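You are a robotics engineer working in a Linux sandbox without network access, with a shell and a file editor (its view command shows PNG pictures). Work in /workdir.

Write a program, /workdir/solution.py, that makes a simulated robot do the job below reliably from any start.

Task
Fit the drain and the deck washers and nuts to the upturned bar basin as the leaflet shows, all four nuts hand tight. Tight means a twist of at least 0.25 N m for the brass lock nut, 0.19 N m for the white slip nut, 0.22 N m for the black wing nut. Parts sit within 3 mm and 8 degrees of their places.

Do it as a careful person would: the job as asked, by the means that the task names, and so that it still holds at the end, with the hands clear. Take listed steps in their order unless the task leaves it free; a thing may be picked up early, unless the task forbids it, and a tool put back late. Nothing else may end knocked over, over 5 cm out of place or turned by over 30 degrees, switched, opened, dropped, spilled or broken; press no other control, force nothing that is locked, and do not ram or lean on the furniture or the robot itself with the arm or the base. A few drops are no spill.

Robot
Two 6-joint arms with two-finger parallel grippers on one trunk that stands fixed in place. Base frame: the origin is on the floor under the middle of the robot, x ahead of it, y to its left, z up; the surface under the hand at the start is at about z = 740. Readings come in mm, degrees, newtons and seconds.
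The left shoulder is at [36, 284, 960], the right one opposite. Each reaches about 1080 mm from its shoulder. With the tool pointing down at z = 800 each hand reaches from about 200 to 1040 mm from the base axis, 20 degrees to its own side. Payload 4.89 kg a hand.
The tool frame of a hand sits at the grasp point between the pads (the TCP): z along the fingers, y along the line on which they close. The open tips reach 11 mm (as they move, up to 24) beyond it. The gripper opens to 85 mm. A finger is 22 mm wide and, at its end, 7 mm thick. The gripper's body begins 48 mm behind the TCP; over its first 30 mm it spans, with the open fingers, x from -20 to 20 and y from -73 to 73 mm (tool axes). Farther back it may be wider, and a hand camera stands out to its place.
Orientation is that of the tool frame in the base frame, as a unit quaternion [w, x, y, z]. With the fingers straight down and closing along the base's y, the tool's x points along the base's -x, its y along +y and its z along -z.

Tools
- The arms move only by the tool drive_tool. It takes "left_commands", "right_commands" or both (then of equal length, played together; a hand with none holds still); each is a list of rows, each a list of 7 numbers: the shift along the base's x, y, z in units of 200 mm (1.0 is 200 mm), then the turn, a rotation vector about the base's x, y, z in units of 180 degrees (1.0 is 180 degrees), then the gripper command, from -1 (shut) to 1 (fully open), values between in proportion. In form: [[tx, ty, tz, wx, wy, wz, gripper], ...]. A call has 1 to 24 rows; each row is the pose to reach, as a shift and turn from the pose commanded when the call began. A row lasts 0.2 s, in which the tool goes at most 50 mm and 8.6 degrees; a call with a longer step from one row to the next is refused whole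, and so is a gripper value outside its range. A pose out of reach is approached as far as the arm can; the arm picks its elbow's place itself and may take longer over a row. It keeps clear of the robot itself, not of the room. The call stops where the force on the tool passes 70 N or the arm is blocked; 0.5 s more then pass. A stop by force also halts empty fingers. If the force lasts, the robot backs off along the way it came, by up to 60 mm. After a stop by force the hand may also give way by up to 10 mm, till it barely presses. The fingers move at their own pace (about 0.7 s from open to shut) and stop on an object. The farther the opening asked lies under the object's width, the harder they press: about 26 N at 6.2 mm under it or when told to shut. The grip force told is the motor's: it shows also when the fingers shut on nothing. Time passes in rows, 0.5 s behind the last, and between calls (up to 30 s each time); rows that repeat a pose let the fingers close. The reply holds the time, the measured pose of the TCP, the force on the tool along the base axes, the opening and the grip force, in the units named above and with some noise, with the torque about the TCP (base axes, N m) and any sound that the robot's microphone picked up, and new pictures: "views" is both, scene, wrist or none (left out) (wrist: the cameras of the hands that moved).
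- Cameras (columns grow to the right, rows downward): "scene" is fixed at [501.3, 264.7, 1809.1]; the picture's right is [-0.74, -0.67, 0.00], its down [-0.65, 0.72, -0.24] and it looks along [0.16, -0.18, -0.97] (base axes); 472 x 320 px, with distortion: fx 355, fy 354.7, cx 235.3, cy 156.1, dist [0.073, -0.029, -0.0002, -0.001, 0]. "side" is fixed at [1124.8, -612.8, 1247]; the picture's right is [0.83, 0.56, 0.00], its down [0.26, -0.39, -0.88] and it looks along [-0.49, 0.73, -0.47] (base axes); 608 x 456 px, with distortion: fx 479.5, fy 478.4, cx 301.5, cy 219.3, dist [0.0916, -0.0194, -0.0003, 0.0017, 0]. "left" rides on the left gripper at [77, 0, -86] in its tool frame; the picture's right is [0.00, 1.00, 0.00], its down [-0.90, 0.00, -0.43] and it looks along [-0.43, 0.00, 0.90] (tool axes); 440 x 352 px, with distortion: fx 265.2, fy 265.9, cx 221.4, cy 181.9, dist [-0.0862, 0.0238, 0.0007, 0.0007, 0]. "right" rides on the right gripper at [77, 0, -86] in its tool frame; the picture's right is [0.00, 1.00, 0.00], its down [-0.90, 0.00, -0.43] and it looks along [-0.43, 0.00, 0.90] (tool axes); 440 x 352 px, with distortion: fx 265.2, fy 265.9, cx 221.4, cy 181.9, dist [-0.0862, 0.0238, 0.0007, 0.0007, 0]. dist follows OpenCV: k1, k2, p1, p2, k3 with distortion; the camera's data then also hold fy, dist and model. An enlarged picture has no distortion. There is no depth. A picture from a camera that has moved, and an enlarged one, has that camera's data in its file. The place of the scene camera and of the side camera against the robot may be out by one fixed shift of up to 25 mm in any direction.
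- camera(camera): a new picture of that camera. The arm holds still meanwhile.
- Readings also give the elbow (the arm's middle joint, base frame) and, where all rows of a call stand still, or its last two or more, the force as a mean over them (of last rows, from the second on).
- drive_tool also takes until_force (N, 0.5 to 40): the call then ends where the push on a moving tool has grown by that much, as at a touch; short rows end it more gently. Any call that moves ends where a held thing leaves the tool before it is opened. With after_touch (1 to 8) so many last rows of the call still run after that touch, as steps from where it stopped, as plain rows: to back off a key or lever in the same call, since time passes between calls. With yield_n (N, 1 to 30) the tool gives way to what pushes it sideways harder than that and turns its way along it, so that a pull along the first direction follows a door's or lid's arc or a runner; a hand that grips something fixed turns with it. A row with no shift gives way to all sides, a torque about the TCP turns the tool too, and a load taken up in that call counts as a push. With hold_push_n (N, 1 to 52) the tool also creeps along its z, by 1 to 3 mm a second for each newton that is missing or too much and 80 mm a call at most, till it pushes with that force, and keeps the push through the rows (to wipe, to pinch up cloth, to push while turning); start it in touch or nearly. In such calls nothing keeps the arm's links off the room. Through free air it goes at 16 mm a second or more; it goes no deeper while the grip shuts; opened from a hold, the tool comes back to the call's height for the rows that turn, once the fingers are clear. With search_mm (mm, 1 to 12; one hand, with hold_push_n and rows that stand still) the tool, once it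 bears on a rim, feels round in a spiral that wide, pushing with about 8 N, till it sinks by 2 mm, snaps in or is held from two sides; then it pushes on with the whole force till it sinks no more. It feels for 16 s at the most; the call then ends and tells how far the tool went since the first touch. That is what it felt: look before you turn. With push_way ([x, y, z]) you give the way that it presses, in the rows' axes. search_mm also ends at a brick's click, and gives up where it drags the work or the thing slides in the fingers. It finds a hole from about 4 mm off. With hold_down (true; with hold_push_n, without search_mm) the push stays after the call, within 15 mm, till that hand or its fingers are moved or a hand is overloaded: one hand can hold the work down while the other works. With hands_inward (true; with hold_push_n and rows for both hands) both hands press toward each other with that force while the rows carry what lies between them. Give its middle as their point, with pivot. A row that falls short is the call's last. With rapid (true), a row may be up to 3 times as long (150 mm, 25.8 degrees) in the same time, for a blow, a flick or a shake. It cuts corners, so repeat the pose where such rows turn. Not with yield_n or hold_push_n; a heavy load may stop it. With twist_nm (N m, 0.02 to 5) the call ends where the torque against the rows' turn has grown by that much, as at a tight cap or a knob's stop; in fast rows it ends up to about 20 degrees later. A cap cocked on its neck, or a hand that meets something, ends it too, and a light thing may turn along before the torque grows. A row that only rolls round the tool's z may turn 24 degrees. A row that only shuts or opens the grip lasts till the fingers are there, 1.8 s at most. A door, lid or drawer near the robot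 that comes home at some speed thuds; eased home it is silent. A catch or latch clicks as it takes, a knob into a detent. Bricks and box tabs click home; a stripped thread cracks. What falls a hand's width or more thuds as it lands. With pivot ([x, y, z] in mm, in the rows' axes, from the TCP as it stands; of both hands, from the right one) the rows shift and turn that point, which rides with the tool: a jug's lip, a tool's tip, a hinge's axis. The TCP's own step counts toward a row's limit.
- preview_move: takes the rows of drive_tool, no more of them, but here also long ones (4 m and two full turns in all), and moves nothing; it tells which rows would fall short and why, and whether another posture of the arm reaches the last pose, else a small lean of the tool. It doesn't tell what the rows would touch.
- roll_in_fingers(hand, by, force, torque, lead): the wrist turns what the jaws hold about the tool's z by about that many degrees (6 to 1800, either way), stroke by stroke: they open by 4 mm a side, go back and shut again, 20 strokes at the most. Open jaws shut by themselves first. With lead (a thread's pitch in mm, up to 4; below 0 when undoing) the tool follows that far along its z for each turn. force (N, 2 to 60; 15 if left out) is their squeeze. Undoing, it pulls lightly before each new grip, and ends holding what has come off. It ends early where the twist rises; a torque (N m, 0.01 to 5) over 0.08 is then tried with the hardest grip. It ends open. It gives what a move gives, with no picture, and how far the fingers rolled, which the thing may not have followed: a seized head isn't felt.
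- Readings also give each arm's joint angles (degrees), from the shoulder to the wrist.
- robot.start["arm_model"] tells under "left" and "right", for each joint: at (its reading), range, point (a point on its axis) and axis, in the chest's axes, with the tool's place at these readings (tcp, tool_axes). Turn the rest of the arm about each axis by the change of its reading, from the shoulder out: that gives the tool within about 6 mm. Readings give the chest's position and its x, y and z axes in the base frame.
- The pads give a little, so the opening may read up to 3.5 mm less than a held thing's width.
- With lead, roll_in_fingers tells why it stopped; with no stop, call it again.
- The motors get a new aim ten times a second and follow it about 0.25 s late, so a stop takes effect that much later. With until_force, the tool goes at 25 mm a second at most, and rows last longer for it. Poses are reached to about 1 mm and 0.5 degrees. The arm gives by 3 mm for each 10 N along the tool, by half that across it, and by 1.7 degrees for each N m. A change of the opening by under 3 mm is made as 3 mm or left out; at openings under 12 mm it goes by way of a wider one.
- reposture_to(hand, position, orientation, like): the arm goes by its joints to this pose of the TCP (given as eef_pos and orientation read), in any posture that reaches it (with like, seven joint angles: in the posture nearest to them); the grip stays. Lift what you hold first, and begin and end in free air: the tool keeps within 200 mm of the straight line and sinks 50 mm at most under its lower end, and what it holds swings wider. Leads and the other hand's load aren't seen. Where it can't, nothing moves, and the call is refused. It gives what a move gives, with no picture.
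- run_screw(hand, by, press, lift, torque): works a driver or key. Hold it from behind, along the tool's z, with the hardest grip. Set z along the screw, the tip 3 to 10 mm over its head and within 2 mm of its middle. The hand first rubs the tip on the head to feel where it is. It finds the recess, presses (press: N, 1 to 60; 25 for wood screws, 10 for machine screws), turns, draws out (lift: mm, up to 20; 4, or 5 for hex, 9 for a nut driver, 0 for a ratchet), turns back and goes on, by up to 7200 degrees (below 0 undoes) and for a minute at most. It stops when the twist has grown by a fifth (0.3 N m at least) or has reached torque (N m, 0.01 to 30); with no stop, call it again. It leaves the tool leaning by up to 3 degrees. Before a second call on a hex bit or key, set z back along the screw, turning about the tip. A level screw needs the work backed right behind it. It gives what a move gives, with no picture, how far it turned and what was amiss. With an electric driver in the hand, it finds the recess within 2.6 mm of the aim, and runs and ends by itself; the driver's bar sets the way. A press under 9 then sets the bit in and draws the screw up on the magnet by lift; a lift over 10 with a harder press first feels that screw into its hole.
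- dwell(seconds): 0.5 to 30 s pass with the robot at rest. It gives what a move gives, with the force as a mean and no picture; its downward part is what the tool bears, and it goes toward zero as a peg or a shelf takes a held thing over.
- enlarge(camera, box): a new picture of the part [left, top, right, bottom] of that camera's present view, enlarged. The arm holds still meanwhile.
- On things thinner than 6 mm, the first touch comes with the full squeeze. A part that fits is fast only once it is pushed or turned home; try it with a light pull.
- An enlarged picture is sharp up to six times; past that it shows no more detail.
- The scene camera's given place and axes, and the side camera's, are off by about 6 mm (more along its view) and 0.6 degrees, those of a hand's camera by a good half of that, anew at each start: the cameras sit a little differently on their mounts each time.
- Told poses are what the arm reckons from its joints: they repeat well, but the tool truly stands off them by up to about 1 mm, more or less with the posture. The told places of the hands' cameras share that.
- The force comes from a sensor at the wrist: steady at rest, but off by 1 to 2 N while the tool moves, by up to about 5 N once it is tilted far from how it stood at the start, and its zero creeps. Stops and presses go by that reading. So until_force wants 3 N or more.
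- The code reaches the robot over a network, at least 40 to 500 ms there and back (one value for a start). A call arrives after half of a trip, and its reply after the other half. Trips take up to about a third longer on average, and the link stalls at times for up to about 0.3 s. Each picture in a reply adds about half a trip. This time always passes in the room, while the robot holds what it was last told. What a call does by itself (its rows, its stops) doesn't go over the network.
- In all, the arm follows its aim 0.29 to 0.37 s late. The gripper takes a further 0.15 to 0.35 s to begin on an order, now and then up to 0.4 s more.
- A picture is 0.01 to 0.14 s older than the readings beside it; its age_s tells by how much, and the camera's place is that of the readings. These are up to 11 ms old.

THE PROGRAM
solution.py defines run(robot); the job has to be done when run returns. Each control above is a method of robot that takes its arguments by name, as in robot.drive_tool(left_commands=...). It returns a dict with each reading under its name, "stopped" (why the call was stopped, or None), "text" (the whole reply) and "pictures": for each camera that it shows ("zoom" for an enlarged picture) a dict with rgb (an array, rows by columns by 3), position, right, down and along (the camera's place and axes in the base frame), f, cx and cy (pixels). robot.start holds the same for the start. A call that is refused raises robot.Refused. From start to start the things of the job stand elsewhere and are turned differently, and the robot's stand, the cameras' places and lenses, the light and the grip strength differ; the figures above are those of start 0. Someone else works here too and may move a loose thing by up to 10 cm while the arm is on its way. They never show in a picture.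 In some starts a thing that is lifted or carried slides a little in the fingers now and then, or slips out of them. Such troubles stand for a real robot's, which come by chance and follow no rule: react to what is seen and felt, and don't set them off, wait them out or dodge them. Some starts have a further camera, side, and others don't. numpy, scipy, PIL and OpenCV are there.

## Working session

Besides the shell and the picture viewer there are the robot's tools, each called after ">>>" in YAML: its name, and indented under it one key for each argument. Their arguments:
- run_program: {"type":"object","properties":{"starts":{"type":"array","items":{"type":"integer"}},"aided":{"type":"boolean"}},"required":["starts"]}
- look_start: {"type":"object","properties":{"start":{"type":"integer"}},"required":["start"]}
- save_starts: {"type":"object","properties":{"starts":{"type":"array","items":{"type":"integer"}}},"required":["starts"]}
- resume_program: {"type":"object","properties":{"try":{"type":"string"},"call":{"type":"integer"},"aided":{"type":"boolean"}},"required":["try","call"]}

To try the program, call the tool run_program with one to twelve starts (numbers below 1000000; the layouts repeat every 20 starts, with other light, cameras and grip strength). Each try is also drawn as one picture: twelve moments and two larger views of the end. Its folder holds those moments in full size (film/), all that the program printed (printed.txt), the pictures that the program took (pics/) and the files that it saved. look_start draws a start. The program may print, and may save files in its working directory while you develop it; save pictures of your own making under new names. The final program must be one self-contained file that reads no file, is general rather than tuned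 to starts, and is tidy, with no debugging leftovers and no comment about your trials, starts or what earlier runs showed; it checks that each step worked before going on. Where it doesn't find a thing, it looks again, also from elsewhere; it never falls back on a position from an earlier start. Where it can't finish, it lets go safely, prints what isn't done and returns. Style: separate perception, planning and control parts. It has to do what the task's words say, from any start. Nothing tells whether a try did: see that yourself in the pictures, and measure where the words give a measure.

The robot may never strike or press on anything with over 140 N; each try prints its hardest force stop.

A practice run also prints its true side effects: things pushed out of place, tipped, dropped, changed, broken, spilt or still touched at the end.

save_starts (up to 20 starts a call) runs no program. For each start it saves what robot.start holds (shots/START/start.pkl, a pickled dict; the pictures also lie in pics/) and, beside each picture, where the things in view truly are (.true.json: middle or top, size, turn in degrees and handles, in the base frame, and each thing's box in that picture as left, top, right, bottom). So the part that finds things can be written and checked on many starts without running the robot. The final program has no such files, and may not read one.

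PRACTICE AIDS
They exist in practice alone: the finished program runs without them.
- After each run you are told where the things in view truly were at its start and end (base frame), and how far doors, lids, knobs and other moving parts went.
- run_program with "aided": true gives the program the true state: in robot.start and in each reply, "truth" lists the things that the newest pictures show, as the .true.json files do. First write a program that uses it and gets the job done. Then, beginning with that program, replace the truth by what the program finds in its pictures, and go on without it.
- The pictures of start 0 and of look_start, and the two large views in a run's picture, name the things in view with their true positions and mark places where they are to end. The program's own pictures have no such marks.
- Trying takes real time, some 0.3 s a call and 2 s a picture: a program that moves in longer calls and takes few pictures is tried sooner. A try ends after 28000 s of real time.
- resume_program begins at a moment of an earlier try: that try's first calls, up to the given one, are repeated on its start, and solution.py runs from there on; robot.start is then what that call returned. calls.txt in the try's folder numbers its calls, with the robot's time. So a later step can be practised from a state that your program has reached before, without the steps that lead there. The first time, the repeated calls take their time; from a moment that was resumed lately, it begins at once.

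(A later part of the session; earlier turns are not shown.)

View /workdir/runs/041_start1003/film.png

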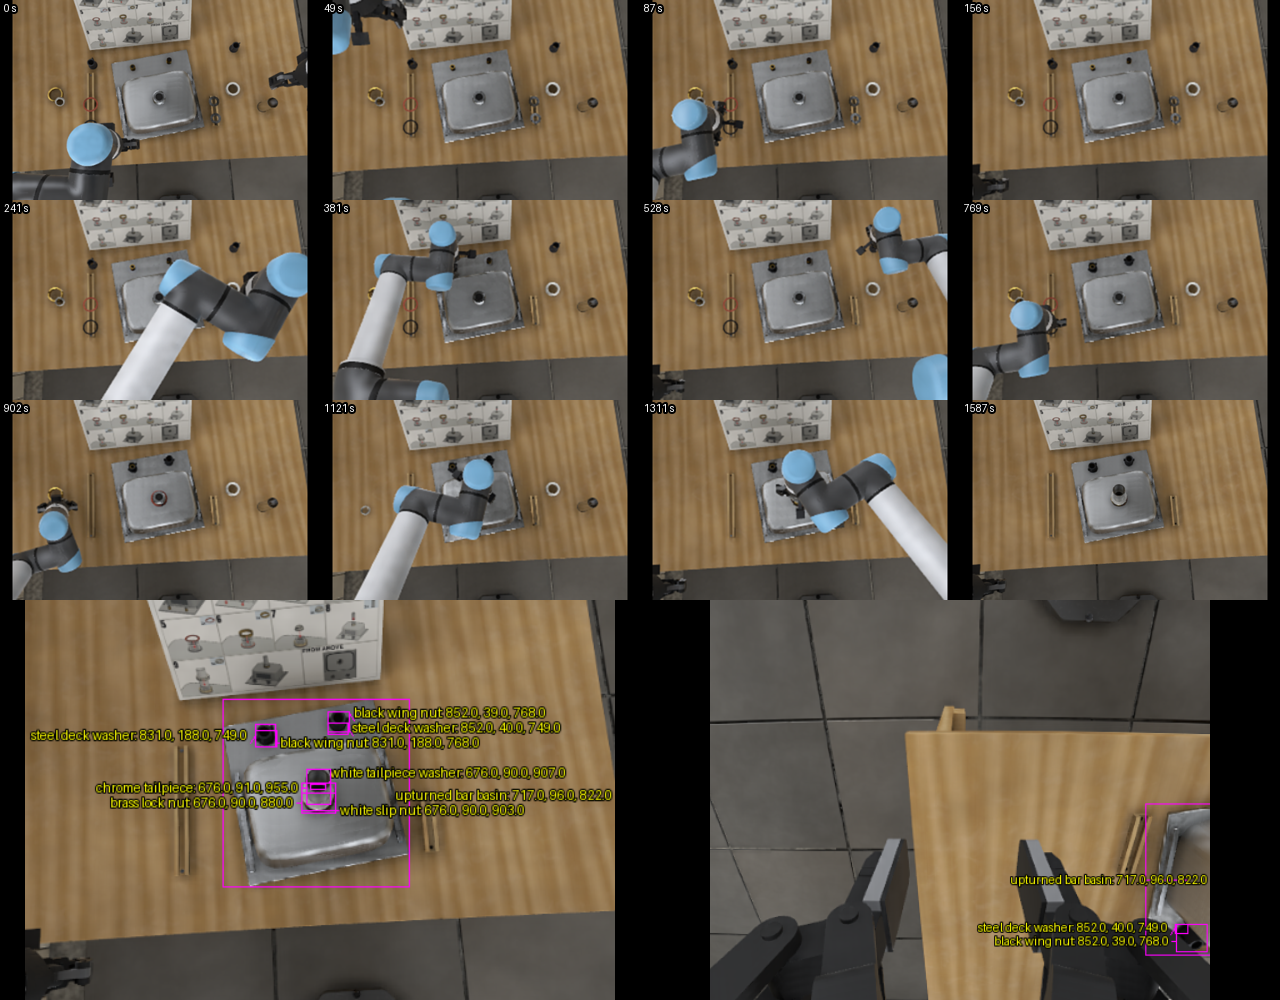

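```bash
cd /workdir; sed -n 520,1000p solution.py
```

```text
    """The ring round a post, at the guess or higher up to top, by as much of it as the post leaves in view; or None."""
    guesses = [Ring(guess.kind, np.r_[guess.centre[:2], z]) for z in np.arange(guess.centre[2], top, 4.0)]
    rings = [fit_ring(view, peak, 3.0, 8.0) for level in guesses for peak in ring_peaks(view, level, 2.5, 1)]
    rings = [ring for ring in rings if ring.support > 0.43 and flat_distance(ring.centre, guess.centre) < 3.0
             and tint_matches(view, ring, on_post=True)]
    return max(rings, key=lambda ring: ring.support, default=None)


def resting(kind, point, axis):
    """A part with this axis that rests on a level surface, its middle over point."""
    top, foot = (radii[0] * np.hypot(axis[0], axis[1]) + side * kind.height / 2 * axis[2]
                 for radii, side in ((kind.edges, -1), (kind.under or kind.edges, 1)))
    return Ring(kind, point + max(top, foot) * UP + kind.height / 2 * axis, axis)


def resting_poses(kind, point):
    """Ways in which a part may have come to rest on a point: upright, leaning, lying or inverted."""
    tilts = [(tilt, 13.0) for tilt in (0.0, 13.0, 26.0, 39.0, 52.0)]
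    if kind.under:
        lying = 90.0 + np.degrees(np.arctan2(kind.under[0] - kind.edges[0], kind.height - kind.flange))
        step = min(8.0, 290.0 / kind.height)
        tilts += [(lying - 26.0, step), (lying - 13.0, step), (lying, step), (179.0, step)]
    else:
        tilts += [(63.0, 10.0), (72.0, 8.0)]
    return [resting(kind, point, rotation(tilt * direction(yaw)) @ UP) for tilt, step in tilts
            for yaw in np.linspace(0.0, 360.0, max(1, int(360.0 * np.sin(np.radians(tilt)) / step)), endpoint=False)]


def match_poses(view, guesses, span):
    """The best fitting of these poses of a part, each shifted across the picture within span; or None.
    A fit may come out higher than its guess, since a part can lie on another, but hardly lower."""
    scale = view.pixels_per_mm(guesses[0].middle)
    shrink = min(1.0, (1.0 if span > 20.0 else 1.5) / scale)
    reach = int(span * shrink * scale)
    plane = cv2.resize(view.rgb, None, fx=shrink, fy=shrink, interpolation=cv2.INTER_AREA)
    windows = sliding_window_view(np.pad(view.edge_field(plane), 2 * reach), (2 * reach + 1,) * 2)
    peaks = []
    for guess in guesses:
        pixels, normals = view.outline(guess, whole=True)
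        cells = np.clip(np.rint((pixels + 0.5) * shrink - 0.5) + reach, 0, np.array(windows.shape[1::-1]) - 1)
        columns, rows = cells.astype(int).T
        score = np.tensordot(np.complex64((normals @ [1, -1j]) ** 2), windows[rows, columns], 1).real / len(pixels)
        shift = (np.array(np.unravel_index(np.argmax(score), score.shape)[::-1]) - reach) / shrink
        middle = view.on_level([view.project(guess.middle) + shift], guess.middle[2])[0]
        peaks.append(Ring(guess.kind, guess.centre + middle - guess.middle, guess.axis, score.max()))
    peaks = (peak for peak in sorted(peaks, key=lambda ring: -ring.support) if tint_matches(view, peak))
    fits = [(fit_ring(view, peak, 5.0, 6.0, reach=2.0, whole=True), peak) for peak in islice(peaks, 12)]
    fits += [(fit_ring(view, fit_ring(view, peak, 5.0, 10.0, reach=2.5), 5.0, 6.0, reach=1.0, whole=True), peak)
             for _, peak in fits[:4] if not peak.lying]
    return max((ring for ring, peak in fits if ring.middle[2] > peak.middle[2] - 6.0 and tint_matches(view, ring)),
               key=lambda ring: ring.support, default=None)


def find_resting(view, kind, place, span):
    """A part that rests in any attitude within span of a place, or None."""
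    ring = match_poses(view, resting_poses(kind, place), span)
    if ring is not None and ring.support < 0.7:
        again = match_poses(view, resting_poses(kind, np.r_[ring.middle[:2], place[2]]), 9.0)
        ring = again if again is not None and again.support > ring.support else ring
    if ring is not None and ring.lying and kind.tint == "chrome":
        return flange_last(view, ring) if ring.support > 0.33 else None
    return ring if ring is not None and ring.support > 0.55 else None


def flange_last(view, tube):
    """A lying tube, turned so that its foot is the end that shows more edges across it: the flange."""
    along, across = np.meshgrid(np.arange(-9.0, 9.0, 0.2), np.arange(-24.0, 24.0, 0.4))
    patch = 12.0 * UP + along[..., None] * tube.axis + across[..., None] * unit(np.cross(UP, tube.axis))
    marks = []
    for end in (tube.centre, tube.foot):
        plane = cv2.GaussianBlur(np.sqrt(view.sample(view.rgb, view.project(end + patch)) + 4.0), (0, 0), 1.0)
        marks.append(np.minimum(np.linalg.norm(np.diff(plane, axis=1), axis=2), 0.3).mean())
    return tube if marks[1] > marks[0] else tube.reversed()


def new_spots(before, after, level):
    """Pixels of a wide picture round which it has edges that an earlier one lacks, the most first."""
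    rows, columns = np.indices(after.rgb.shape[:2])
    pixels = before.project(after.on_level(np.c_[columns.ravel(), rows.ravel()], level)).reshape(*rows.shape, 2)
    old, new = (np.linalg.norm(np.hypot(*view.slopes), axis=2) for view in (before, after))
    old = before.sample(cv2.dilate(old, np.ones((5, 5))), pixels)
    fresh = (new > 1.5 * old + 3.0 * after.grain + 0.05) & before.shows(pixels)
    count, labels = cv2.connectedComponents(cv2.dilate(fresh.astype(np.uint8), np.ones((19, 19))))
    spots = [np.argwhere(fresh & (labels == label))[:, ::-1] for label in range(1, count)]
    spots = sorted((spot for spot in spots if len(spot) > 50), key=len, reverse=True)
    return [(spot.min(axis=0) + spot.max(axis=0)) / 2 for spot in spots]


def calibrate_camera(views, rings, level):
    """The shift and turn of a hand camera on its mount that make one ring, seen from several poses
    of the hand, stand in one place at about this level.  Gives them, the place and the worst miss."""
    seen = [view.camera.to_local(ring.centre) for view, ring in zip(views, rings)]

    def misses(x):
        found = []
        for view, local in zip(views, seen):
            view.correct(x[:6])
            miss = swing(local, UP) @ (view.camera.to_local(x[6:]) - local)
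            found.append(miss * [1.0, 1.0, 50.0 / np.linalg.norm(local)])
        return np.array(found)

    def residuals(x):
        return np.r_[misses(x).ravel() / 0.3, x[:3] / 4.0, x[3:6] / 0.5, (x[8] - level) / 0.6]

    x = least_squares(residuals, np.r_[np.zeros(6), rings[-1].centre], loss="soft_l1", f_scale=2.0).x
    return x[:6], x[6:], float(np.linalg.norm(misses(x), axis=1).max())


def wing_heading(view, nut):
    """The heading of a wing nut's wings, and how clearly they show."""
    level = Ring(nut.kind, nut.centre - 2.5 * nut.axis, nut.axis)
    shade = np.mean([view.sample(view.rgb, view.project(level.circle(radius, 120)[0]))[:, 1]
                     for radius in (18.0, 19.0, 20.0)], axis=0)
    lighter = np.maximum(shade[:60], shade[60:])
    dark = np.clip(1 - lighter / np.median(lighter), 0.0, None) ** 2
    spokes = level.circle(1.0, 120)[0][:60] - level.centre
    doubled = dark @ np.exp(2j * np.arctan2(spokes[:, 1], spokes[:, 0]))
    return float(np.degrees(np.angle(doubled)) / 2), float(np.sqrt(dark.max()))


def rail_heading(view, ring):
    """The heading of the straight edges under a ring: that of the rail on which it lies."""
    across, down = np.meshgrid(*[np.arange(-45.0, 45.0, 0.5)] * 2)
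    pixels = view.project(ring.foot + np.dstack([across, down, 0 * across]))
    plane = cv2.GaussianBlur(np.sqrt(view.sample(view.rgb, pixels) + 4.0), (0, 0), 1.2)
    slope = (cv2.Sobel(plane, cv2.CV_32F, 1, 0) + 1j * cv2.Sobel(plane, cv2.CV_32F, 0, 1)).sum(axis=2)
    radius = np.hypot(across, down)
    clear = (radius > ring.kind.edges[0] + 4) | (radius < ring.kind.edges[-1] - 4)
    votes = np.abs(slope) * (clear & view.shows(pixels) & (radius < 45))
    turn = np.degrees(np.angle(slope))
    tally = [(votes * (np.abs(wrap(turn - normal, 180.0)) < 4)).sum() for normal in range(0, 180, 2)]
    return float(wrap(2 * np.argmax(tally) + 90.0, 180.0))


def find_parts(view, floor, kinds):
    """Spots in a wide picture where a ring of these kinds may stand upright: for each, the rings
    that it may be, the clearest first."""
    height, width = view.rgb.shape[:2]
    found = []
    for kind in kinds:
        corners = view.on_level([[0, 0], [width, 0], [0, height], [width, height]], floor + kind.lying_height)
        middle = corners.mean(axis=0)
        span = min(300.0, np.linalg.norm(corners - middle, axis=1).max())
        found += [ring for ring in find_rings(view, Ring(kind, middle), span, 2) if ring.support > 0.42]
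    spots = []
    for ring in sorted(found, key=lambda r: -r.support):
        pixel, near = view.project(ring.centre), 8.0 * view.pixels_per_mm(ring.centre)
        same = [spot for spot in spots if np.linalg.norm(view.project(spot[0].centre) - pixel) < near]
        if same:
            same[0].append(ring)
        else:
            spots.append([ring])
    return spots


def unchanged(before, after):
    """Whether two lists of rings show the same things in the same places."""
    return len(before) == len(after) and all(
        any(old.kind is new.kind and np.linalg.norm(old.centre - new.centre) < 9.0 for new in after) for old in before)


def match_layout(points, sightings):
    """The shift and turn on the table that take most points on to one of their sightings, or None."""
    best, most = None, 1.0
    for i, j in combinations(range(len(points)), 2):
        for a, b in product(sightings[i], sightings[j]):
            turn = wrap(heading(b - a) - heading(points[j] - points[i]))
            matrix = rotation(turn * UP)
            move = Pose(((a + b) - matrix @ (points[i] + points[j])) * [0.5, 0.5, 0.0], matrix)
            hits = sum(any(flat_distance(move.to_base(point), seen) < 6.0 for seen in found)
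                       for point, found in zip(points, sightings))
            if hits - abs(turn) / 60.0 > most:
                best, most = move, hits - abs(turn) / 60.0
    return best


class TableMap:
    """Which cells of the table's plane were in view, and which of them showed bare wood."""
    CELL = 5.0

    def __init__(self, level):
        x, y = np.meshgrid(np.arange(350.0, 1200.0, self.CELL), np.arange(-800.0, 800.0, self.CELL))
        self.cells = np.dstack([x, y, np.full_like(x, level)])
        self.seen, self.bare = np.zeros((2, *x.shape), bool)

    def enter(self, view):
        pixels = view.project(self.cells)
        smooth = cv2.blur(view.rgb, (3, 3)) + 4.0
        greyness = smooth[..., 2] / smooth[..., 0]
        limit = np.clip(1.4 * np.percentile(greyness, 8), 0.6, 0.85)
        self.seen |= view.shows(pixels)
        self.bare |= view.shows(pixels) & (view.sample(greyness, pixels) < limit)

    def clear_cells(self, radius):
        """The cells with bare table this far round them."""
        room = cv2.distanceTransform(self.bare.astype(np.uint8), cv2.DIST_L2, 5) * self.CELL
        return self.cells[::3, ::3][room[::3, ::3] > radius]

    def covered_patch(self, within):
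        """The cells of the largest broad patch, within this mask, where something covers the table."""
        covered = cv2.morphologyEx((self.seen & ~self.bare & within).astype(np.uint8), cv2.MORPH_OPEN, np.ones((15, 5)))
        count, labels, stats, _ = cv2.connectedComponentsWithStats(covered)
        if count < 2:
            return None
        return self.cells[labels == 1 + np.argmax(stats[1:, cv2.CC_STAT_AREA])]

# ======================================================================================
# Planning
# ======================================================================================

CAMERA_ON_TOOL = np.array([77.0, 0.0, -86.0])
FULL_GAP = 85.0
CRUISE = 120.0          # hands and their loads cross the table this high at least


def tip_reach(gap):
    """How far the finger tips stand beyond the TCP at this opening."""
    return float(np.sqrt(57.5 ** 2 - (gap / 2 - 5.5) ** 2) - 33.0)


def box_points(xs, ys, zs, spacing=9.0):
    axes = [np.linspace(low, high, int(np.ceil(abs(high - low) / spacing)) + 1) for low, high in (xs, ys, zs)]
    grid = np.stack(np.meshgrid(*axes, indexing="ij"), axis=-1)
    skin = np.ones(grid.shape[:3], bool)
    skin[1:-1, 1:-1, 1:-1] = False
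    return grid[skin]


@lru_cache(maxsize=None)
def hand_points(gap):
    """Points on the skin of a hand with this opening, in its tool frame."""
    tip, half = tip_reach(gap), gap / 2
    knuckle, heel = half + 31.0, 62.5 + gap / 11
    link = [[x, knuckle + (heel - knuckle) * s, tip - 47.0 - 58.0 * s]
            for x in (-12.0, 0.0, 12.0) for s in np.linspace(0.0, 1.0, 8)]
    finger = np.vstack([box_points((-11, 11), (half, half + 7.5), (tip - 6, tip), 5.5),
                        box_points((-11, 11), (half, half + 14), (tip - 37, tip - 7)),
                        box_points((-19, 19), (half - 3, half + 12), (tip - 52, tip - 42), 13.0), link])
    turn = np.radians(np.arange(0, 360, 30))
    wrist = [[42 * np.cos(t), 42 * np.sin(t), z] for t in turn for z in (-95.0, -130.0, -170.0, -210.0)]
    return np.vstack([finger, finger * [1, -1, 1], wrist,
                      box_points((-20, 20), (-25, 25), (-80, -48), 13.0),
                      box_points((62, 100), (-14, 14), (-121, -85), 13.0),
                      box_points((-58, -35), (-18, 18), (-127, -82), 13.0)])


def ring_points(ring):
    """Points on the skin of a round thing."""
    levels = np.linspace(0.0, ring.kind.height, int(ring.kind.height / 20) + 2)
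    return np.vstack([ring.circle(ring.kind.radius, 12, below)[0] for below in levels])


class Kinematics:
    """Which poses an arm reaches, in the posture that it starts in."""
    ROLL_LIMIT = 170.0

    def __init__(self, start, side):
        model = start["arm_model"][side]
        chest = Pose(np.array(start["chest position"], float), np.array(start["chest axes"], float).T)
        point, axis = chest.to_base(model["point"]), np.array(model["axis"]) @ chest.R.T
        tool = Pose(chest.to_base(model["tcp"]), chest.R @ np.array(model["tool_axes"]).T)
        wrist = point[6] + axis[6] * ((point[5] - point[6]) @ axis[6])
        across = axis[1]
        self.base = point[0]
        self.hand_length = float(np.linalg.norm(tool.p - wrist))
        self.wrist_length = float(np.linalg.norm(wrist - point[5]))
        self.side_offset = float((wrist - self.base) @ across)
        self.length = sum(np.linalg.norm(np.cross(point[b] - point[a], across)) for a, b in ((1, 3), (3, 4)))
        self.wrist_sign = np.sign((wrist - point[5]) @ np.cross(tool.R[:, 2], across))
        self.roll_sign = np.sign(axis[6] @ tool.R[:, 2])
        self.roll_zero = 0.0
        self.roll_zero = model["at"][6] - self.posture(tool)[1]

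    def wrist(self, pose):
        """The middles of the last two wrist joints and the axis of the elbow; or None where the
        arm is too near to a singular posture."""
        last = pose.p - self.hand_length * pose.R[:, 2]
        out = flat_distance(last, self.base)
        if out < 200.0:
            return None
        across = direction(heading(last - self.base) - np.degrees(np.arcsin(self.side_offset / out)) + 90.0)
        link = self.wrist_sign * np.cross(pose.R[:, 2], across)
        return None if np.linalg.norm(link) < 0.35 else (last, last - self.wrist_length * unit(link), across)

    def posture(self, pose):
        """How much reach is to spare at this pose (below 0: not reached), and the last joint's angle."""
        joints = self.wrist(pose)
        if joints is None:
            return -1.0, 0.0
        last, before, across = joints
        span = np.linalg.norm(np.cross(before - self.base, across))
        link = (last - before) @ pose.R
        roll = np.degrees(np.arctan2(link[1], -link[0]))
        return min(self.length - span, span - 200.0), wrap(self.roll_zero + self.roll_sign * roll)

    def wrist_is_clear(self, scene, pose):
        """Whether the housings of the wrist keep off everything at this pose, which it reaches."""
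        last, before, across = self.wrist(pose)
        middles = np.array([last, before, before - self.side_offset * across])
        return min(scene.distances(middles).min(), middles[:, 2].min() - scene.floor) > 65.0

    def reaches(self, poses, spare=10.0):
        """Whether the arm can go through these poses, one after the other."""
        slack, roll = np.array([self.posture(pose) for pose in poses]).T
        return bool(slack.min() >= spare and np.abs(roll).max() <= self.ROLL_LIMIT
                    and np.all(np.abs(np.diff(roll)) < 120.0))


def slab_distance(side, top, rounding=0.0):
    """The distance from a prism, given those from its side and from its top."""
    side, top = side + rounding, top + rounding
    return np.hypot(np.maximum(side, 0), np.maximum(top, 0)) + np.minimum(np.maximum(side, top), 0) - rounding


def oblong_distance(u, v, half_u, half_v, rounding=0.0):
    return slab_distance(np.abs(u) - half_u, np.abs(v) - half_v, rounding)


def ring_distance(ring, points):
    along = (points - ring.centre) @ ring.axis
    out = np.linalg.norm(points - ring.centre - along[:, None] * ring.axis, axis=1)
    top = DRAIN_RIM if ring.kind is DRAIN else 0.0
    return slab_distance(out - ring.kind.radius, np.maximum(along - top, -along - ring.kind.height))


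class Scene:
    """What is known to stand on the table, and how near to it a hand would come."""

    def __init__(self):
        self.floor = TABLE_Z
        self.drain, self.shanks = None, []
        self.loose = []         # parts that are not fitted
        self.fitted = []
        self.rails = []         # a ring that lay on it and a heading each
        self.leaflet = None     # the x of its foot and the y of its two sides

    @property
    def basin(self):
        toward = heading(np.mean([shank.centre for shank in self.shanks], axis=0) - self.drain.centre)
        return Pose(np.r_[self.drain.centre[:2], self.floor], rotation(toward * UP))

    def cap_of(self, post):
        """The uppermost of a post and the parts on it."""
        return max([post] + [ring for ring in self.fitted if flat_distance(ring.centre, post.centre) < 20.0],
                   key=lambda ring: ring.centre[2])

    def burden_on(self, part):
        """Another part that lies or leans on this one, or None."""
        for ring in self.loose:
            raised = not ring.level or ring.centre[2] > self.floor + ring.kind.lying_height + 6.0
            if ring is not part and raised and ring.centre[2] > part.centre[2] - 2.0 \
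                    and flat_distance(ring.centre, part.centre) < ring.kind.radius + part.kind.radius + 3.0:
                return ring
        return None

    def ground(self, point):
        """The place under a point at which a falling part comes to rest: on the bowl, deck or table."""
        u, v, _ = self.basin.to_local(point) if self.drain else (np.inf, np.inf, 0.0)
        height = (BOWL_HEIGHT if abs(u) < BOWL_U - 15.0 and abs(v) < BOWL_V - 15.0 else
                  DECK_HEIGHT if DECK_U[0] < u < DECK_U[1] and abs(v) < DECK_V else 0.0)
        return np.r_[point[:2], self.floor + height]

    def ground_seen(self, view, pixel):
        """The place on the bowl, deck or table that a pixel shows."""
        high, low = (view.on_level([pixel], self.floor + level + 10.0)[0] for level in (BOWL_HEIGHT, 0.0))
        return self.ground(high if self.ground(high)[2] > self.floor + DECK_HEIGHT else low)

    def usual_level(self, ring):
        """The height of the ring's top if it lies as such things do, on its rail or on the ground; or None."""
        levels = (self.floor + ring.kind.lying_height, self.ground(ring.centre)[2] + ring.kind.height)
        if ring.kind in (DRAIN, SHANK):
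            return levels[0]
        return next((level for level in levels if ring.level and abs(ring.centre[2] - level) < 5.0), None)

    def may_hold(self, ring):
        """Whether a loose part can be there: not in the air, in the basin or in a fitted part, and
        not behind the leaflet, where its drawings seem to lie."""
        x, y, _ = ring.middle
        foot, right, left = self.leaflet or (np.inf, 0.0, 0.0)
        if np.hypot(x, y) > 1080.0 or x > foot + 35.0 and right - 30.0 < y < left + 30.0:
            return False
        over = ring_points(ring)[:, 2].min() - self.ground(ring.middle)[2]
        return -12.0 < over < 35.0 and all(ring_distance(other, ring.middle[None])[0] > 8.0 for other in self.fitted)

    def rail_distances(self, points, stretch=1.0):
        """The distance of each point from the rails.  Stretched, they are as long as they may be."""
        found = [np.full(len(points), 500.0)]
        for ring, yaw in self.rails:
            u, v, _ = Pose(ring.centre, rotation(yaw * UP)).to_local(points).T
            found.append(slab_distance(oblong_distance(u, v, stretch * ring.kind.rail, RAIL_HALF_WIDTH),
                                       points[:, 2] - self.floor - RAIL_HEIGHT))
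        return np.min(found, axis=0)

    def distances(self, points, ignore=()):
        """The distance of each point from the nearest thing but the table."""
        x, y, height = points[:, 0], points[:, 1], points[:, 2] - self.floor
        found = [self.rail_distances(points)]
        if self.drain is not None:
            u, v, _ = self.basin.to_local(points).T
            taper = 0.06 * height
            bowl = oblong_distance(u, v, BOWL_U - taper, BOWL_V - taper, 25.0)
            deck = oblong_distance(u - np.mean(DECK_U), v, np.ptp(DECK_U) / 2, DECK_V)
            ribs = oblong_distance(u, v, 112.0, DECK_V - 2)
            found += [slab_distance(bowl, height - BOWL_HEIGHT, 14.0), slab_distance(deck, height - DECK_HEIGHT),
                      slab_distance(ribs, height - DECK_HEIGHT - 12.0)]
        for ring in filter(None, [self.drain] + self.shanks + self.fitted + self.loose):
            if ring not in ignore:
                found.append(ring_distance(ring, points))
        if self.leaflet is not None:
            foot, right, left = self.leaflet
            found.append(np.max([right - y, y - left, 0.87 * (foot - x) + 0.5 * height, height - 280.0], axis=0))
        return np.min(found, axis=0)

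    def clearance(self, poses, points, ignore=()):
        """How near these points of a hand come to anything, the table too, in these poses."""
        placed = np.vstack([pose.to_base(points) for pose in poses])
        return float(min(self.distances(placed, ignore).min(), placed[:, 2].min() - self.floor + 4.0))


def line(start, end, step=40.0, turn_step=8.0, laps=0):
    """Evenly spaced poses after start up to end.  The hand turns about the vertical by the
    shorter way, plus so many laps."""
    twist = wrap(end.yaw - start.yaw) + 360.0 * laps
    lean = rotvec_of(rotation(-twist * UP) @ end.R @ start.R.T)
    count = int(max(1, np.ceil(np.linalg.norm(end.p - start.p) / step),
                    np.ceil(np.linalg.norm(np.r_[abs(twist) + abs(lean[2]), lean[:2]]) / turn_step)))
    return [Pose(start.p + s * (end.p - start.p), rotation(s * twist * UP) @ rotation(s * lean) @ start.R)
            for s in np.arange(1, count + 1) / count]


def plan_route(scene, kinematics, start, goal, points, margin=20.0):
    """Corner poses of a free way from start to goal, each with the laps of the leg to it; or None.
    The hand rises over all loose things, crosses over and comes down; where it can't reach so
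    far at that height, it draws in."""
    hang = max(pose.p[2] - pose.to_base(points)[:, 2].min() for pose in (start, goal))
    cruise = scene.floor + CRUISE + hang
    heights = max(start.p[2], goal.p[2], cruise) + np.arange(0.0, 330.0, 22.0)
    crossings = ([raised(kinematics, pose, height, spare) for pose in (start, goal)]
                 for spare, height in product((4.0, 60.0, 130.0, 220.0), heights))
    for ends in chain([[start, goal]] if min(start.p[2], goal.p[2]) >= cruise else [], crossings):
        if None in ends:
            continue
        laps = next((n for n in (0, 1, -1) if kinematics.reaches([ends[0]] + line(*ends, laps=n), spare=3.0)), None)
        if laps is None or scene.clearance([ends[0]] + line(*ends, step=14.0, laps=laps), points) < margin:
            continue
        if all(scene.clearance(line(a, b, step=14.0), points) >= min(0.6 * margin, scene.clearance([a], points) - 2.0)
               for a, b in zip((start, goal), ends)):
            return [(ends[0], 0), (ends[1], laps), (goal, 0)]
    return None


def raised(kinematics, pose, height, spare):
    """The pose brought to this height, and drawn in until the arm has this much reach to spare."""
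    inward = unit((kinematics.base - pose.p) * [1, 1, 0])
    for back in np.arange(0.0, 360.0, 15.0):
        candidate = pose.shifted((height - pose.p[2]) * UP + back * inward)
        if kinematics.posture(candidate)[0] >= spare:
            return candidate
    return None


def hand_at(point, axes, in_tool):
    """The pose with these axes in which the given point of the tool frame lies at point."""
    return Pose(np.asarray(point, float) - axes @ np.asarray(in_tool, float), axes)


def hand_for(held, centre, yaw):
    """The pose that puts a held ring (given in the tool frame) upright with its top at centre."""
    upright = tool_axes(yaw) @ swing(held.axis, -UP)
    return hand_at(centre, upright, held.centre)


def grip_point(kind, pitch):
    """Where the middle of a gripped part's top face lies in the tool frame."""
    sine, cosine = np.sin(np.radians(pitch)), np.cos(np.radians(pitch))
    back = (kind.depth - 11.0 * abs(sine) * (kind.depth > 8)) / cosine
    return np.array([8.0 * sine if kind.offset else 0.0, kind.offset, tip_reach(kind.width) - back])


def sees(scene, pose, ring, held=None):
    """Whether the camera of a hand in this pose has a free view of the ring's top face."""
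```

```bash
cd /workdir; sed -n 1000,1480p solution.py
```

```text
    """Whether the camera of a hand in this pose has a free view of the ring's top face."""
    eye = pose.to_base(CAMERA_ON_TOOL)
    rim = ring.circle(ring.kind.edges[0] + 1.0, 8)[0]
    local = pose.to_local(rim) - CAMERA_ON_TOOL
    lean = np.degrees(np.arctan2(-local[:, 0], local[:, 2]))
    if lean.min() < -4.0 or lean.max() > 55.0:
        return False
    rays = np.vstack([rim + s * (eye - rim) for s in np.linspace(0.12, 0.9, 30)])
    if held is not None and ring_distance(held, pose.to_local(rays)).min() < 4.5:
        return False
    return bool(scene.distances(rays, ignore=[ring]).min() > 0.0)


def by_size(limit, step):
    """0, step, -step, 2 step ... up to limit."""
    return sorted(np.arange(-limit, limit + step / 2, step), key=abs)


def calibration_poses(scene, kinematics, ring, points, leeway):
    """Poses from which to see a ring near and far, to either side, turned and pitched; or None.
    Each may be higher than wanted by up to leeway."""
    wanted = [(0, 0, (0, 0, 200)), (0, 0, (60, 55, 95)), (0, 0, (60, -55, 95)), (0, 24, (0, 0, 80)),
              (0, 0, (0, 0, 60)), (80, 0, (0, 0, 60)), (-80, 0, (0, 0, 60))]
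    poses = []
    for yaw, pitch, at in wanted:
        options = (hand_at(ring.centre, tool_axes(yaw + turn, pitch), at + higher * UP)
                   for higher, turn in product(np.arange(0.0, leeway + 1.0, 30.0), (0.0, 25.0, -25.0)))
        poses.append(next((pose for pose in options if kinematics.reaches([pose]) and sees(scene, pose, ring)
                           and scene.clearance([pose], points) > 25.0), None))
        if poses[-1] is None:
            return None
    return poses


def looking_poses(scene, kinematics, ring, points, yaws, places=((20.0, 0.0, 65.0), (20.0, 0.0, 110.0))):
    """Poses from which the camera sees a ring from close by, at one of these places in the tool frame."""
    for pitch, place, yaw in product((0.0, 15.0, 30.0, 45.0), places, yaws):
        pose = hand_at(ring.centre, tool_axes(yaw, pitch), place)
        if kinematics.reaches([pose]) and sees(scene, pose, ring) and scene.clearance([pose], points) > 20.0:
            yield pose


HOVER = 55.0            # how far over its grasp a hand stops to look
PITCHES = (0.0, 12.0, -12.0, 22.0, -22.0, 30.0)
CORNER_PITCHES = (35.0, -35.0, 45.0, -45.0)     # the corners of the finger tips lift a thin ring off a bare surface
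TIPPING_PITCHES = (45.0, -45.0)                 # taken at one and put down at the other, a part makes a quarter turn


@dataclass(frozen=True)
class Grasp:
    yaw: float
    pitch: float
    opening: float
    shallow: float      # how far short of their usual depth the fingers may meet what the part lies on
    cost: float


def by_corners(kind, pitch):
    return kind.thin and pitch in CORNER_PITCHES


def goes_to_ground(kind, pitch):
    """Whether the fingers feel their way down to what the part lies on before they close."""
    return bool(kind.offset) or by_corners(kind, pitch)


def approach(ring):
    """The direction from which the fingers come down on a part."""
    return UP if ring.toppled else ring.axis


def grasp_pose(ring, yaw, pitch):
    """A toppled part is taken about its middle, the others under their top face."""
    kind = ring.kind
    if ring.toppled:
        return hand_at(ring.centre - 0.45 * kind.height * ring.axis, tool_axes(yaw, pitch),
                       (tip_reach(kind.width) - 8.0) * UP)
    axes = swing(UP, ring.axis) @ tool_axes(yaw, pitch)
    if by_corners(kind, pitch):
        return hand_at(ring.foot, axes, (11.0 * np.sign(pitch), 0.0, tip_reach(kind.width + 7.0)))
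    return hand_at(ring.centre, axes, grip_point(kind, pitch))


def grasp_yaws(ring):
    """The yaws at which a part can be taken, each with a cost.  One that has fallen over is taken
    across its axis, and an upright wing nut between its wings."""
    if ring.toppled and not ring.inverted:
        return [(wrap(heading(ring.axis) + half), 0.0) for half in (0.0, 180.0)]
    if ring.kind.wings and not ring.toppled:
        return [(wrap(ring.wings + half + off), abs(off) / 10.0)
                for half in (0.0, 180.0) for off in by_size(20.0, 10.0)]
    return [(yaw, 0.0) for yaw in by_size(160.0, 10.0)]


def set_down_tilt(axis_in_tool):
    """How a held part can be put down: upright, on its side or inverted."""
    slant = angle_between(axis_in_tool, -UP)
    return 0.0 if slant < 55.0 else 90.0 if slant < 145.0 else 180.0


def rights(ring, yaw, pitch):
    """Whether a toppled part that is taken so can be put down nearer to upright."""
    return set_down_tilt(ring.axis @ tool_axes(yaw, pitch)) < ring.tilt - 30.0


def plan_grasp(scene, kinematics, ring, pitch, failed=(), cramped=False):
    """The best way to take a loose part at this pitch, or None.  Grasps like those that failed are
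    avoided.  Where it is cramped, the fingers may take it shallow and graze what is next to it."""
    kind, best = ring.kind, None
    if kind.offset and pitch and ring.level or cramped and kind.thin and not by_corners(kind, pitch):
        return None
    if ring.toppled:
        openings, shallows = (2 * kind.radius + 14.0, 2 * kind.radius + 8.0), (0.0, 4.0, 8.0)
    elif goes_to_ground(kind, pitch):
        openings, shallows = (kind.width + 7.0,), (3.0,)
    else:
        openings = (kind.width + 14.0, kind.width + 7.0)
        shallows = (0.0, min(6.0, kind.depth - 3.0)) if cramped else (0.0,)
    for (yaw, dislike), opening, shallow in product(grasp_yaws(ring), openings, shallows):
        if ring.toppled and not rights(ring, yaw, pitch):
            if not kind.under:
                continue
            dislike += 30.0 + abs(pitch) / 10.0
        pose = grasp_pose(ring, yaw, pitch).shifted(shallow * approach(ring))
        way = [pose.shifted(height * approach(ring)) for height in (HOVER, 0.6 * HOVER, 0.3 * HOVER, 0.0)]
        if not kinematics.reaches(way[::3]) or not kinematics.wrist_is_clear(scene, pose):
            continue
        room = min(scene.clearance(way, hand_points(opening), [ring]),
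                   scene.clearance([pose], hand_points(kind.width), [ring]))
        cost = (dislike + abs(yaw) / 60.0 + (openings[0] - opening) / 3.0 + 2.0 * shallow - min(room, 6.5)
                + 3.0 * (ring.level and not sees(scene, way[0], ring))
                + 3.0 * (scene.rail_distances(pose.to_base(hand_points(opening)), 2.0).min() < 1.0)
                + sum((20.0 if ring.toppled and pitch == other.pitch else 4.0)
                      for other in failed if abs(wrap(yaw - other.yaw, 180.0)) < 25.0))
        if room > (-1.5 if cramped else 1.5) and (best is None or cost < best.cost):
            best = Grasp(yaw, pitch, opening, shallow, cost)
    return best


def free_places(scene, table, kind, near):
    """Places where a part can be put down, the nearest first.  A thin ring goes on a rail if it can."""
    size = max(kind.radius, kind.height / 2)
    places = table.clear_cells(size + 22.0)
    low = places + 6.0 * UP
    places = places[np.minimum(scene.distances(low), scene.rail_distances(low, 2.0)) > size + 45.0]
    rails = [np.r_[ring.centre[:2], scene.floor + RAIL_HEIGHT] for ring, _ in scene.rails if kind.thin and all(
        flat_distance(ring.centre, other.middle) > size + other.kind.radius + 4.0 for other in scene.loose)]
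    return (sorted(rails, key=lambda place: flat_distance(place, near))
            + sorted(places, key=lambda place: flat_distance(place, near) + abs(place[0] - 650.0))[::3])


def set_down_poses(scene, kinematics, held, points, place):
    """Ways to put a held part on a place, each the ring as it then rests and the hand's pose.
    A flat part may be let go a little over the place, where the finger tips meet that first."""
    axis = {0.0: -UP, 90.0: held.axis * [1, 1, 0], 180.0: UP}[set_down_tilt(held.axis)]
    turned = swing(held.axis, unit(axis))
    lift = 12.0 if held.kind.topples else 24.0
    for yaw in by_size(150.0, 15.0 if place[2] > scene.floor else 50.0):
        axes = tool_axes(yaw) @ turned
        ring = resting(held.kind, place, axes @ held.axis)
        pose = hand_at(ring.centre, axes, held.centre)
        if kinematics.reaches([pose, pose.shifted(60.0 * UP)], 30.0) and kinematics.wrist_is_clear(scene, pose) \
                and scene.clearance([pose.shifted(lift * UP)], points) > 10.0:
            yield ring, pose


def as_gripped(kind, pitch):
    """The ring, in the tool frame, that a grasp at this pitch should give."""
    return Ring(kind, grip_point(kind, pitch), tool_axes(0.0, pitch).T @ UP)


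def over_post(scene, held, post, height, yaw):
    """The pose in which a held ring is in line with the post, its foot this high over the table."""
    return hand_for(held, np.r_[post.centre[:2], scene.floor + height + held.kind.height], yaw)


def sighting_pose(scene, kinematics, held, post, step, yaw):
    """A pose near the post from which the camera sees it past the held part; or None."""
    points = np.vstack([hand_points(held.kind.width), ring_points(held)])
    for ahead, lift in sorted(product((0.0, 15.0, 30.0, 45.0, 60.0), (18.0, 30.0, 45.0, 70.0)), key=sum):
        pose = over_post(scene, held, post, step.entry + lift, yaw).shifted(ahead * direction(yaw))
        if kinematics.reaches([pose]) and sees(scene, pose, post, held) and scene.clearance([pose], points) > 12.0:
            return pose
    return None


def plan_seat(scene, kinematics, held, post, step):
    """The yaw in which to put a held part on its post, and how low the hand can take it; or None."""
    best, least = None, np.inf
    hands = [hand_points(held.kind.width + extra) for extra in (0.0, 9.0)]
    for yaw in by_size(160.0, 20.0):
        top = over_post(scene, held, post, step.entry + 18.0, yaw)
        if not kinematics.reaches([top]):
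            continue
        room, low = np.inf, None
        for height in np.arange(step.entry + 6.0, step.seat - 1.0, -1.0):
            pose = over_post(scene, held, post, height, yaw)
            if min(scene.clearance([pose], hand) for hand in hands) < 1.5 or not kinematics.reaches([pose]):
                break
            low, room = height, min(room, scene.clearance([pose], hands[1][hands[1][:, 2] < -25.0]))
        if low is None or low > step.carry:
            continue
        cost = abs(yaw) / 60.0 + (low - step.seat) / 3.0 - min(room, 20.0) / 3.0
        if cost < least and sighting_pose(scene, kinematics, held, post, step, yaw) is not None:
            best, least = (yaw, low), cost
    return best


TURNING_PITCHES = (0.0, 12.0, 22.0, 48.0, 56.0)


@dataclass(frozen=True)
class Strokes:
    """How a hand turns a nut: at this pitch, from yaw first down to yaw last, again and again."""
    kind: Kind
    pitch: float
    first: float = 0.0
    last: float = 0.0

    @property
    def opening(self):
        return 2 * self.kind.radius + 10.0

    @property
    def rate(self):
        """The turn of one row: a hand that only rolls may go faster."""
        return 8.0 if self.pitch else 22.0

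    def pose(self, top, yaw):
        in_tool = grip_point(self.kind, self.pitch) - (5.0 if self.pitch > 30.0 else 0.0) * UP
        return hand_at(top, tool_axes(yaw, self.pitch), in_tool)


def plan_strokes(scene, kinematics, nut, step, pitch):
    """The longest strokes at this pitch that stay clear of everything, or None."""
    grip = Strokes(nut.kind, pitch)
    tops = [nut.centre, np.r_[nut.centre[:2], scene.floor + step.seat + nut.kind.height]]
    hands = np.vstack([hand_points(nut.kind.width), hand_points(grip.opening)])
    limit = 350.0 if pitch < 30.0 else 80.0
    runs = [[]]
    for yaw in np.arange(-limit, limit + 1.0, 10.0):
        poses = [grip.pose(top, yaw) for top in tops]
        if kinematics.reaches([grip.pose(tops[0], yaw - 10.0)] + poses) and scene.clearance(poses, hands, [nut]) > 2.0:
            runs[-1].append(yaw)
        else:
            runs.append([])
    run = max(runs, key=lambda yaws: len(yaws) - abs(sum(yaws)) / 1e5)
    least, most = (180.0, 180.0) if nut.kind is WING_NUT else (60.0, 240.0 if pitch == 0.0 else 140.0)
    if not run or run[-1] - run[0] < least:
        return None
    span = min(most, run[-1] - run[0])
    middle = np.clip(0.0, run[0] + span / 2, run[-1] - span / 2) if pitch else np.mean(run)
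    return Strokes(nut.kind, pitch, middle + span / 2, middle - span / 2)


def touch_pose(ring, yaw, pitch):
    """The pose in which both finger tips stand on the ring's top face."""
    return hand_at(ring.centre, tool_axes(yaw, pitch), (11.0 * np.sign(pitch), 0.0, tip_reach(ring.kind.touch)))


def plan_touch(scene, kinematics, ring, pitch, near_yaw):
    """The yaw, as near to the given one as may be, in which to touch the ring's top face; or None."""
    hand = hand_points(ring.kind.touch)
    body = hand[hand[:, 2] < -30.0]
    for turn in by_size(180.0, 15.0):
        pose = touch_pose(ring, wrap(near_yaw + turn), pitch)
        way = [pose.shifted(12.0 * UP - back * pose.R[:, 2]) for back in (45.0, 25.0, 0.0)] + [pose.shifted(2.0 * UP)]
        if kinematics.reaches(way) and scene.clearance(way, hand) > 1.0 and scene.clearance(way, body) > 6.0:
            return pose.yaw
    return None

# ======================================================================================
# Control
# ======================================================================================

class Trouble(Exception):
    """A step did not go as planned; the message says how."""


class Shortfall(Trouble):
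    """A move ended early though nothing was in its way."""


class Missing(Trouble):
    """A part was not found, though it was looked for everywhere and again."""


class Arm:
    """One arm, with its gripper and its camera."""
    MAX_ROWS = 24
    PARTED = "left the tool"

    def __init__(self, robot, side):
        self.robot, self.side = robot, side
        self.kinematics = Kinematics(robot.start, side)
        self.correction = np.zeros(6)       # of the camera on its mount
        self.held = None                    # a Ring in the tool frame
        self.lost_at = None                 # where a held part left the fingers
        self.bumped_at = None               # where the hand met something that should not have been there
        self._read(robot.start)
        self.aim = self.pose                # the commanded pose
        self.asked_gap = min(FULL_GAP, self.gap)
        self.lens = robot.start["pictures"][side]
        self.mount = self.pose.inverse().then(told_pose(self.lens))

    def _read(self, reply):
        def reading(name):
            return np.array(reply[f"{self.side}_{name}"], float)

        self.reply = reply
        self.pose = Pose(reading("eef_pos"), Rotation.from_quat(np.roll(reading("orientation"), -1)).as_matrix())
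        self.force, self.torque = reading("wrist_force"), reading("torque")
        self.gap = float(reading("finger_gap"))

    def drive(self, poses, gap=None, **options):
        """One call through these poses.  Gives why it was stopped, or None."""
        self.asked_gap = self.asked_gap if gap is None else float(np.clip(gap, 0.0, FULL_GAP))
        rows = [[*((pose.p - self.aim.p) / 200.0), *(rotvec_of(pose.R @ self.aim.R.T) / 180.0),
                 2 * self.asked_gap / FULL_GAP - 1] for pose in poses]
        try:
            self._read(self.robot.drive_tool(**{f"{self.side}_commands": np.array(rows).tolist()}, **options))
        except self.robot.Refused as refusal:
            raise Trouble(f"a move of the {self.side} arm was refused: {refusal}") from refusal
        stopped = self.reply["stopped"]
        self.aim = self.pose if stopped or "hold_push_n" in options else poses[-1]
        if self.held is not None and self.PARTED in (stopped or ""):
            self.rest(1.0)
        self.check_grip()
        return stopped

    def grips(self, kind):
        """Whether the fingers stand as they do on a part of this kind."""
        return kind.width - 4.5 < self.gap < (kind.width if kind.offset else 2 * kind.radius) + 3.0

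    def check_grip(self):
        if self.held is not None and self.gap < self.asked_gap + 2.0:
            lost, self.held = self.holding(), None
            self.lost_at = lost.centre
            raise Trouble(f"the {lost.kind.name} slipped out of the {self.side} hand")

    def follow(self, poses, **options):
        for first in range(0, len(poses), self.MAX_ROWS):
            stopped = self.drive(poses[first:first + self.MAX_ROWS], **options)
            if stopped:
                return stopped
        return None

    def move(self, goal, step=40.0):
        """Straight to goal through free air."""
        try:
            self.move_through(line(self.aim, goal, step))
        except Shortfall:
            self.move_through(line(self.aim, goal, step))

    def move_through(self, poses):
        stopped = self.follow(poses)
        if stopped and self.PARTED not in stopped:
            self.bumped_at = self.pose.p
            raise Trouble(f"the {self.side} arm was stopped: {stopped}")
        error = self.pose.p - self.aim.p
        twist = rotvec_of(self.pose.R @ self.aim.R.T)
        if stopped or np.linalg.norm(error) > 5.0 or np.linalg.norm(twist) > 2.5:
            self.aim = self.pose
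            raise Shortfall(f"the {self.side} arm fell short of its pose")
        self.aim = Pose(self.aim.p + 0.25 * error, rotation(0.25 * twist) @ self.aim.R)

    def feel(self, goal, force=4.0, step=1.5):
        """Slowly toward goal until something is touched.  Gives whether it was."""
        return self.follow(line(self.aim, goal, step), until_force=force) is not None

    def creep(self, goal):
        """Slowly to goal through air that should be free; back again if it is not."""
        start = self.aim
        if self.feel(goal, 6.0, 30.0):
            self.bumped_at = self.pose.p
            self.move(start, 15.0)
            raise Trouble(f"the {self.side} hand met something on its way")

    def push_down(self, force, rows=8, **options):
        self.drive([self.aim] * rows, hold_push_n=force, push_way=[0.0, 0.0, -1.0], **options)

    def ease_off(self, height):
        """Rise from what the hand presses on.  The commanded pose is known again once it is free."""
        self.drive(line(self.aim, self.aim.shifted(height * UP), 10.0))
        self.aim = self.pose

    def set_gap(self, gap):
        self.drive([self.aim], gap)

    def rest(self, seconds=0.5):
        """Stand still, so that force and torque are read as means."""
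        self._read(self.robot.dwell(seconds=seconds))

    def twist_about(self, point):
        """The torque at rest about the vertical through a point."""
        self.rest()
        return float(self.torque[2] + np.cross(self.pose.p - point, self.force)[2] / 1000.0)

    def snap(self, box):
        reply = self.robot.enlarge(camera=self.side, box=[int(round(edge)) for edge in box])
        view = View(reply["pictures"]["zoom"], self.correction)
        self.pose = view.told.then(self.mount.inverse())
        return view

    def look_at(self, point, half_size):
        """An enlarged picture that shows this much round a point."""
        local = self.pose.to_local(point) - CAMERA_ON_TOOL
        ahead = max(20.0, local @ [-0.43, 0.0, 0.903])
        ray = np.array([local[1], local @ [-0.903, 0.0, -0.43]]) / ahead
        bend = 1 + self.lens["dist"][0] * min(1.0, ray @ ray)
        middle = [self.lens["cx"], self.lens["cy"]] + self.lens["f"] * ray * bend
        limit = np.array(self.lens["rgb"].shape[1::-1]) / 2
        half = limit * np.clip(self.lens["f"] * half_size / ahead / limit[1], 1 / 6, 1.0)
        middle = np.clip(middle, half, 2 * limit - half)
        return self.snap(np.r_[middle - half, middle + half])

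    def points(self):
        """The skin of the hand and of what it holds, in the tool frame."""
        hand = hand_points(round(self.gap))
        return hand if self.held is None else np.vstack([hand, ring_points(self.held)])

    def holding(self):
        """The held ring in the base frame."""
        return Ring(self.held.kind, self.pose.to_base(self.held.centre), self.pose.R @ self.held.axis)


# ======================================================================================
# The job
# ======================================================================================

PART_COUNTS = Counter(step.kind for step in LEAFLET)
WIDE_BOX = (96, 30, 346, 230)                   # the part of a hand's picture that its fingers leave free
WIDE_AIM = np.array([-26.0, 0.0, 311.0])        # where the middle of that part looks, in the tool frame
PATCHES = [(x, y) for y, xs in ((170, (590, 860)), (470, (860, 590)), (-470, (590, 860)), (-170, (860, 590)))
           for x in xs]
MORE_PATCHES = [(x, y) for y, xs in ((0, (720, 520, 930)), (320, (930, 720, 520)), (600, (560, 780)),
                                     (-320, (520, 720, 930)), (-600, (780, 560))) for x in xs]


class Workbench:
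    """The two arms and what they know of the table: moving about and looking."""

    def __init__(self, robot):
        self.arms = [Arm(robot, side) for side in ("left", "right")]
        self.scene = Scene()
        self.table = TableMap(self.scene.floor)
        self.posts = []         # sightings of the drain and the shanks, until the basin is known
        self.glances = {}       # the first wide picture of each point that was scanned
        self.uncorrected = []   # an arm, a view and a ring each, seen before that arm was calibrated

    def travel(self, arm, goal):
        """Take an arm to goal, round whatever stands in the way.  The other arm makes room first."""
        for other in self.arms:
            if other is not arm:
                self.park(other)
        self._route(arm, goal)

    def _route(self, arm, goal):
        try:
            self._follow_route(arm, goal)
        except Shortfall:
            self._follow_route(arm, goal)

    def _follow_route(self, arm, goal):
        route = plan_route(self.scene, arm.kinematics, arm.aim, goal, arm.points())
        if route is None:
            raise Trouble(f"the {arm.side} arm has no free way")
        poses, last = [], arm.aim
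        for corner, laps in route[:2]:
            if laps or not last.near(corner):
                poses += line(last, corner, laps=laps) + [corner]
            last = corner
        if poses:
            arm.move_through(poses[:-1])
        if not last.near(goal):
            arm.creep(goal)

    def park(self, arm):
        place = np.array([430.0, np.copysign(430.0, arm.kinematics.base[1]), self.scene.floor + 350.0])
        if np.linalg.norm(arm.aim.p - place) > 10.0:
            self._route(arm, Pose(place, tool_axes(0.0)))
```

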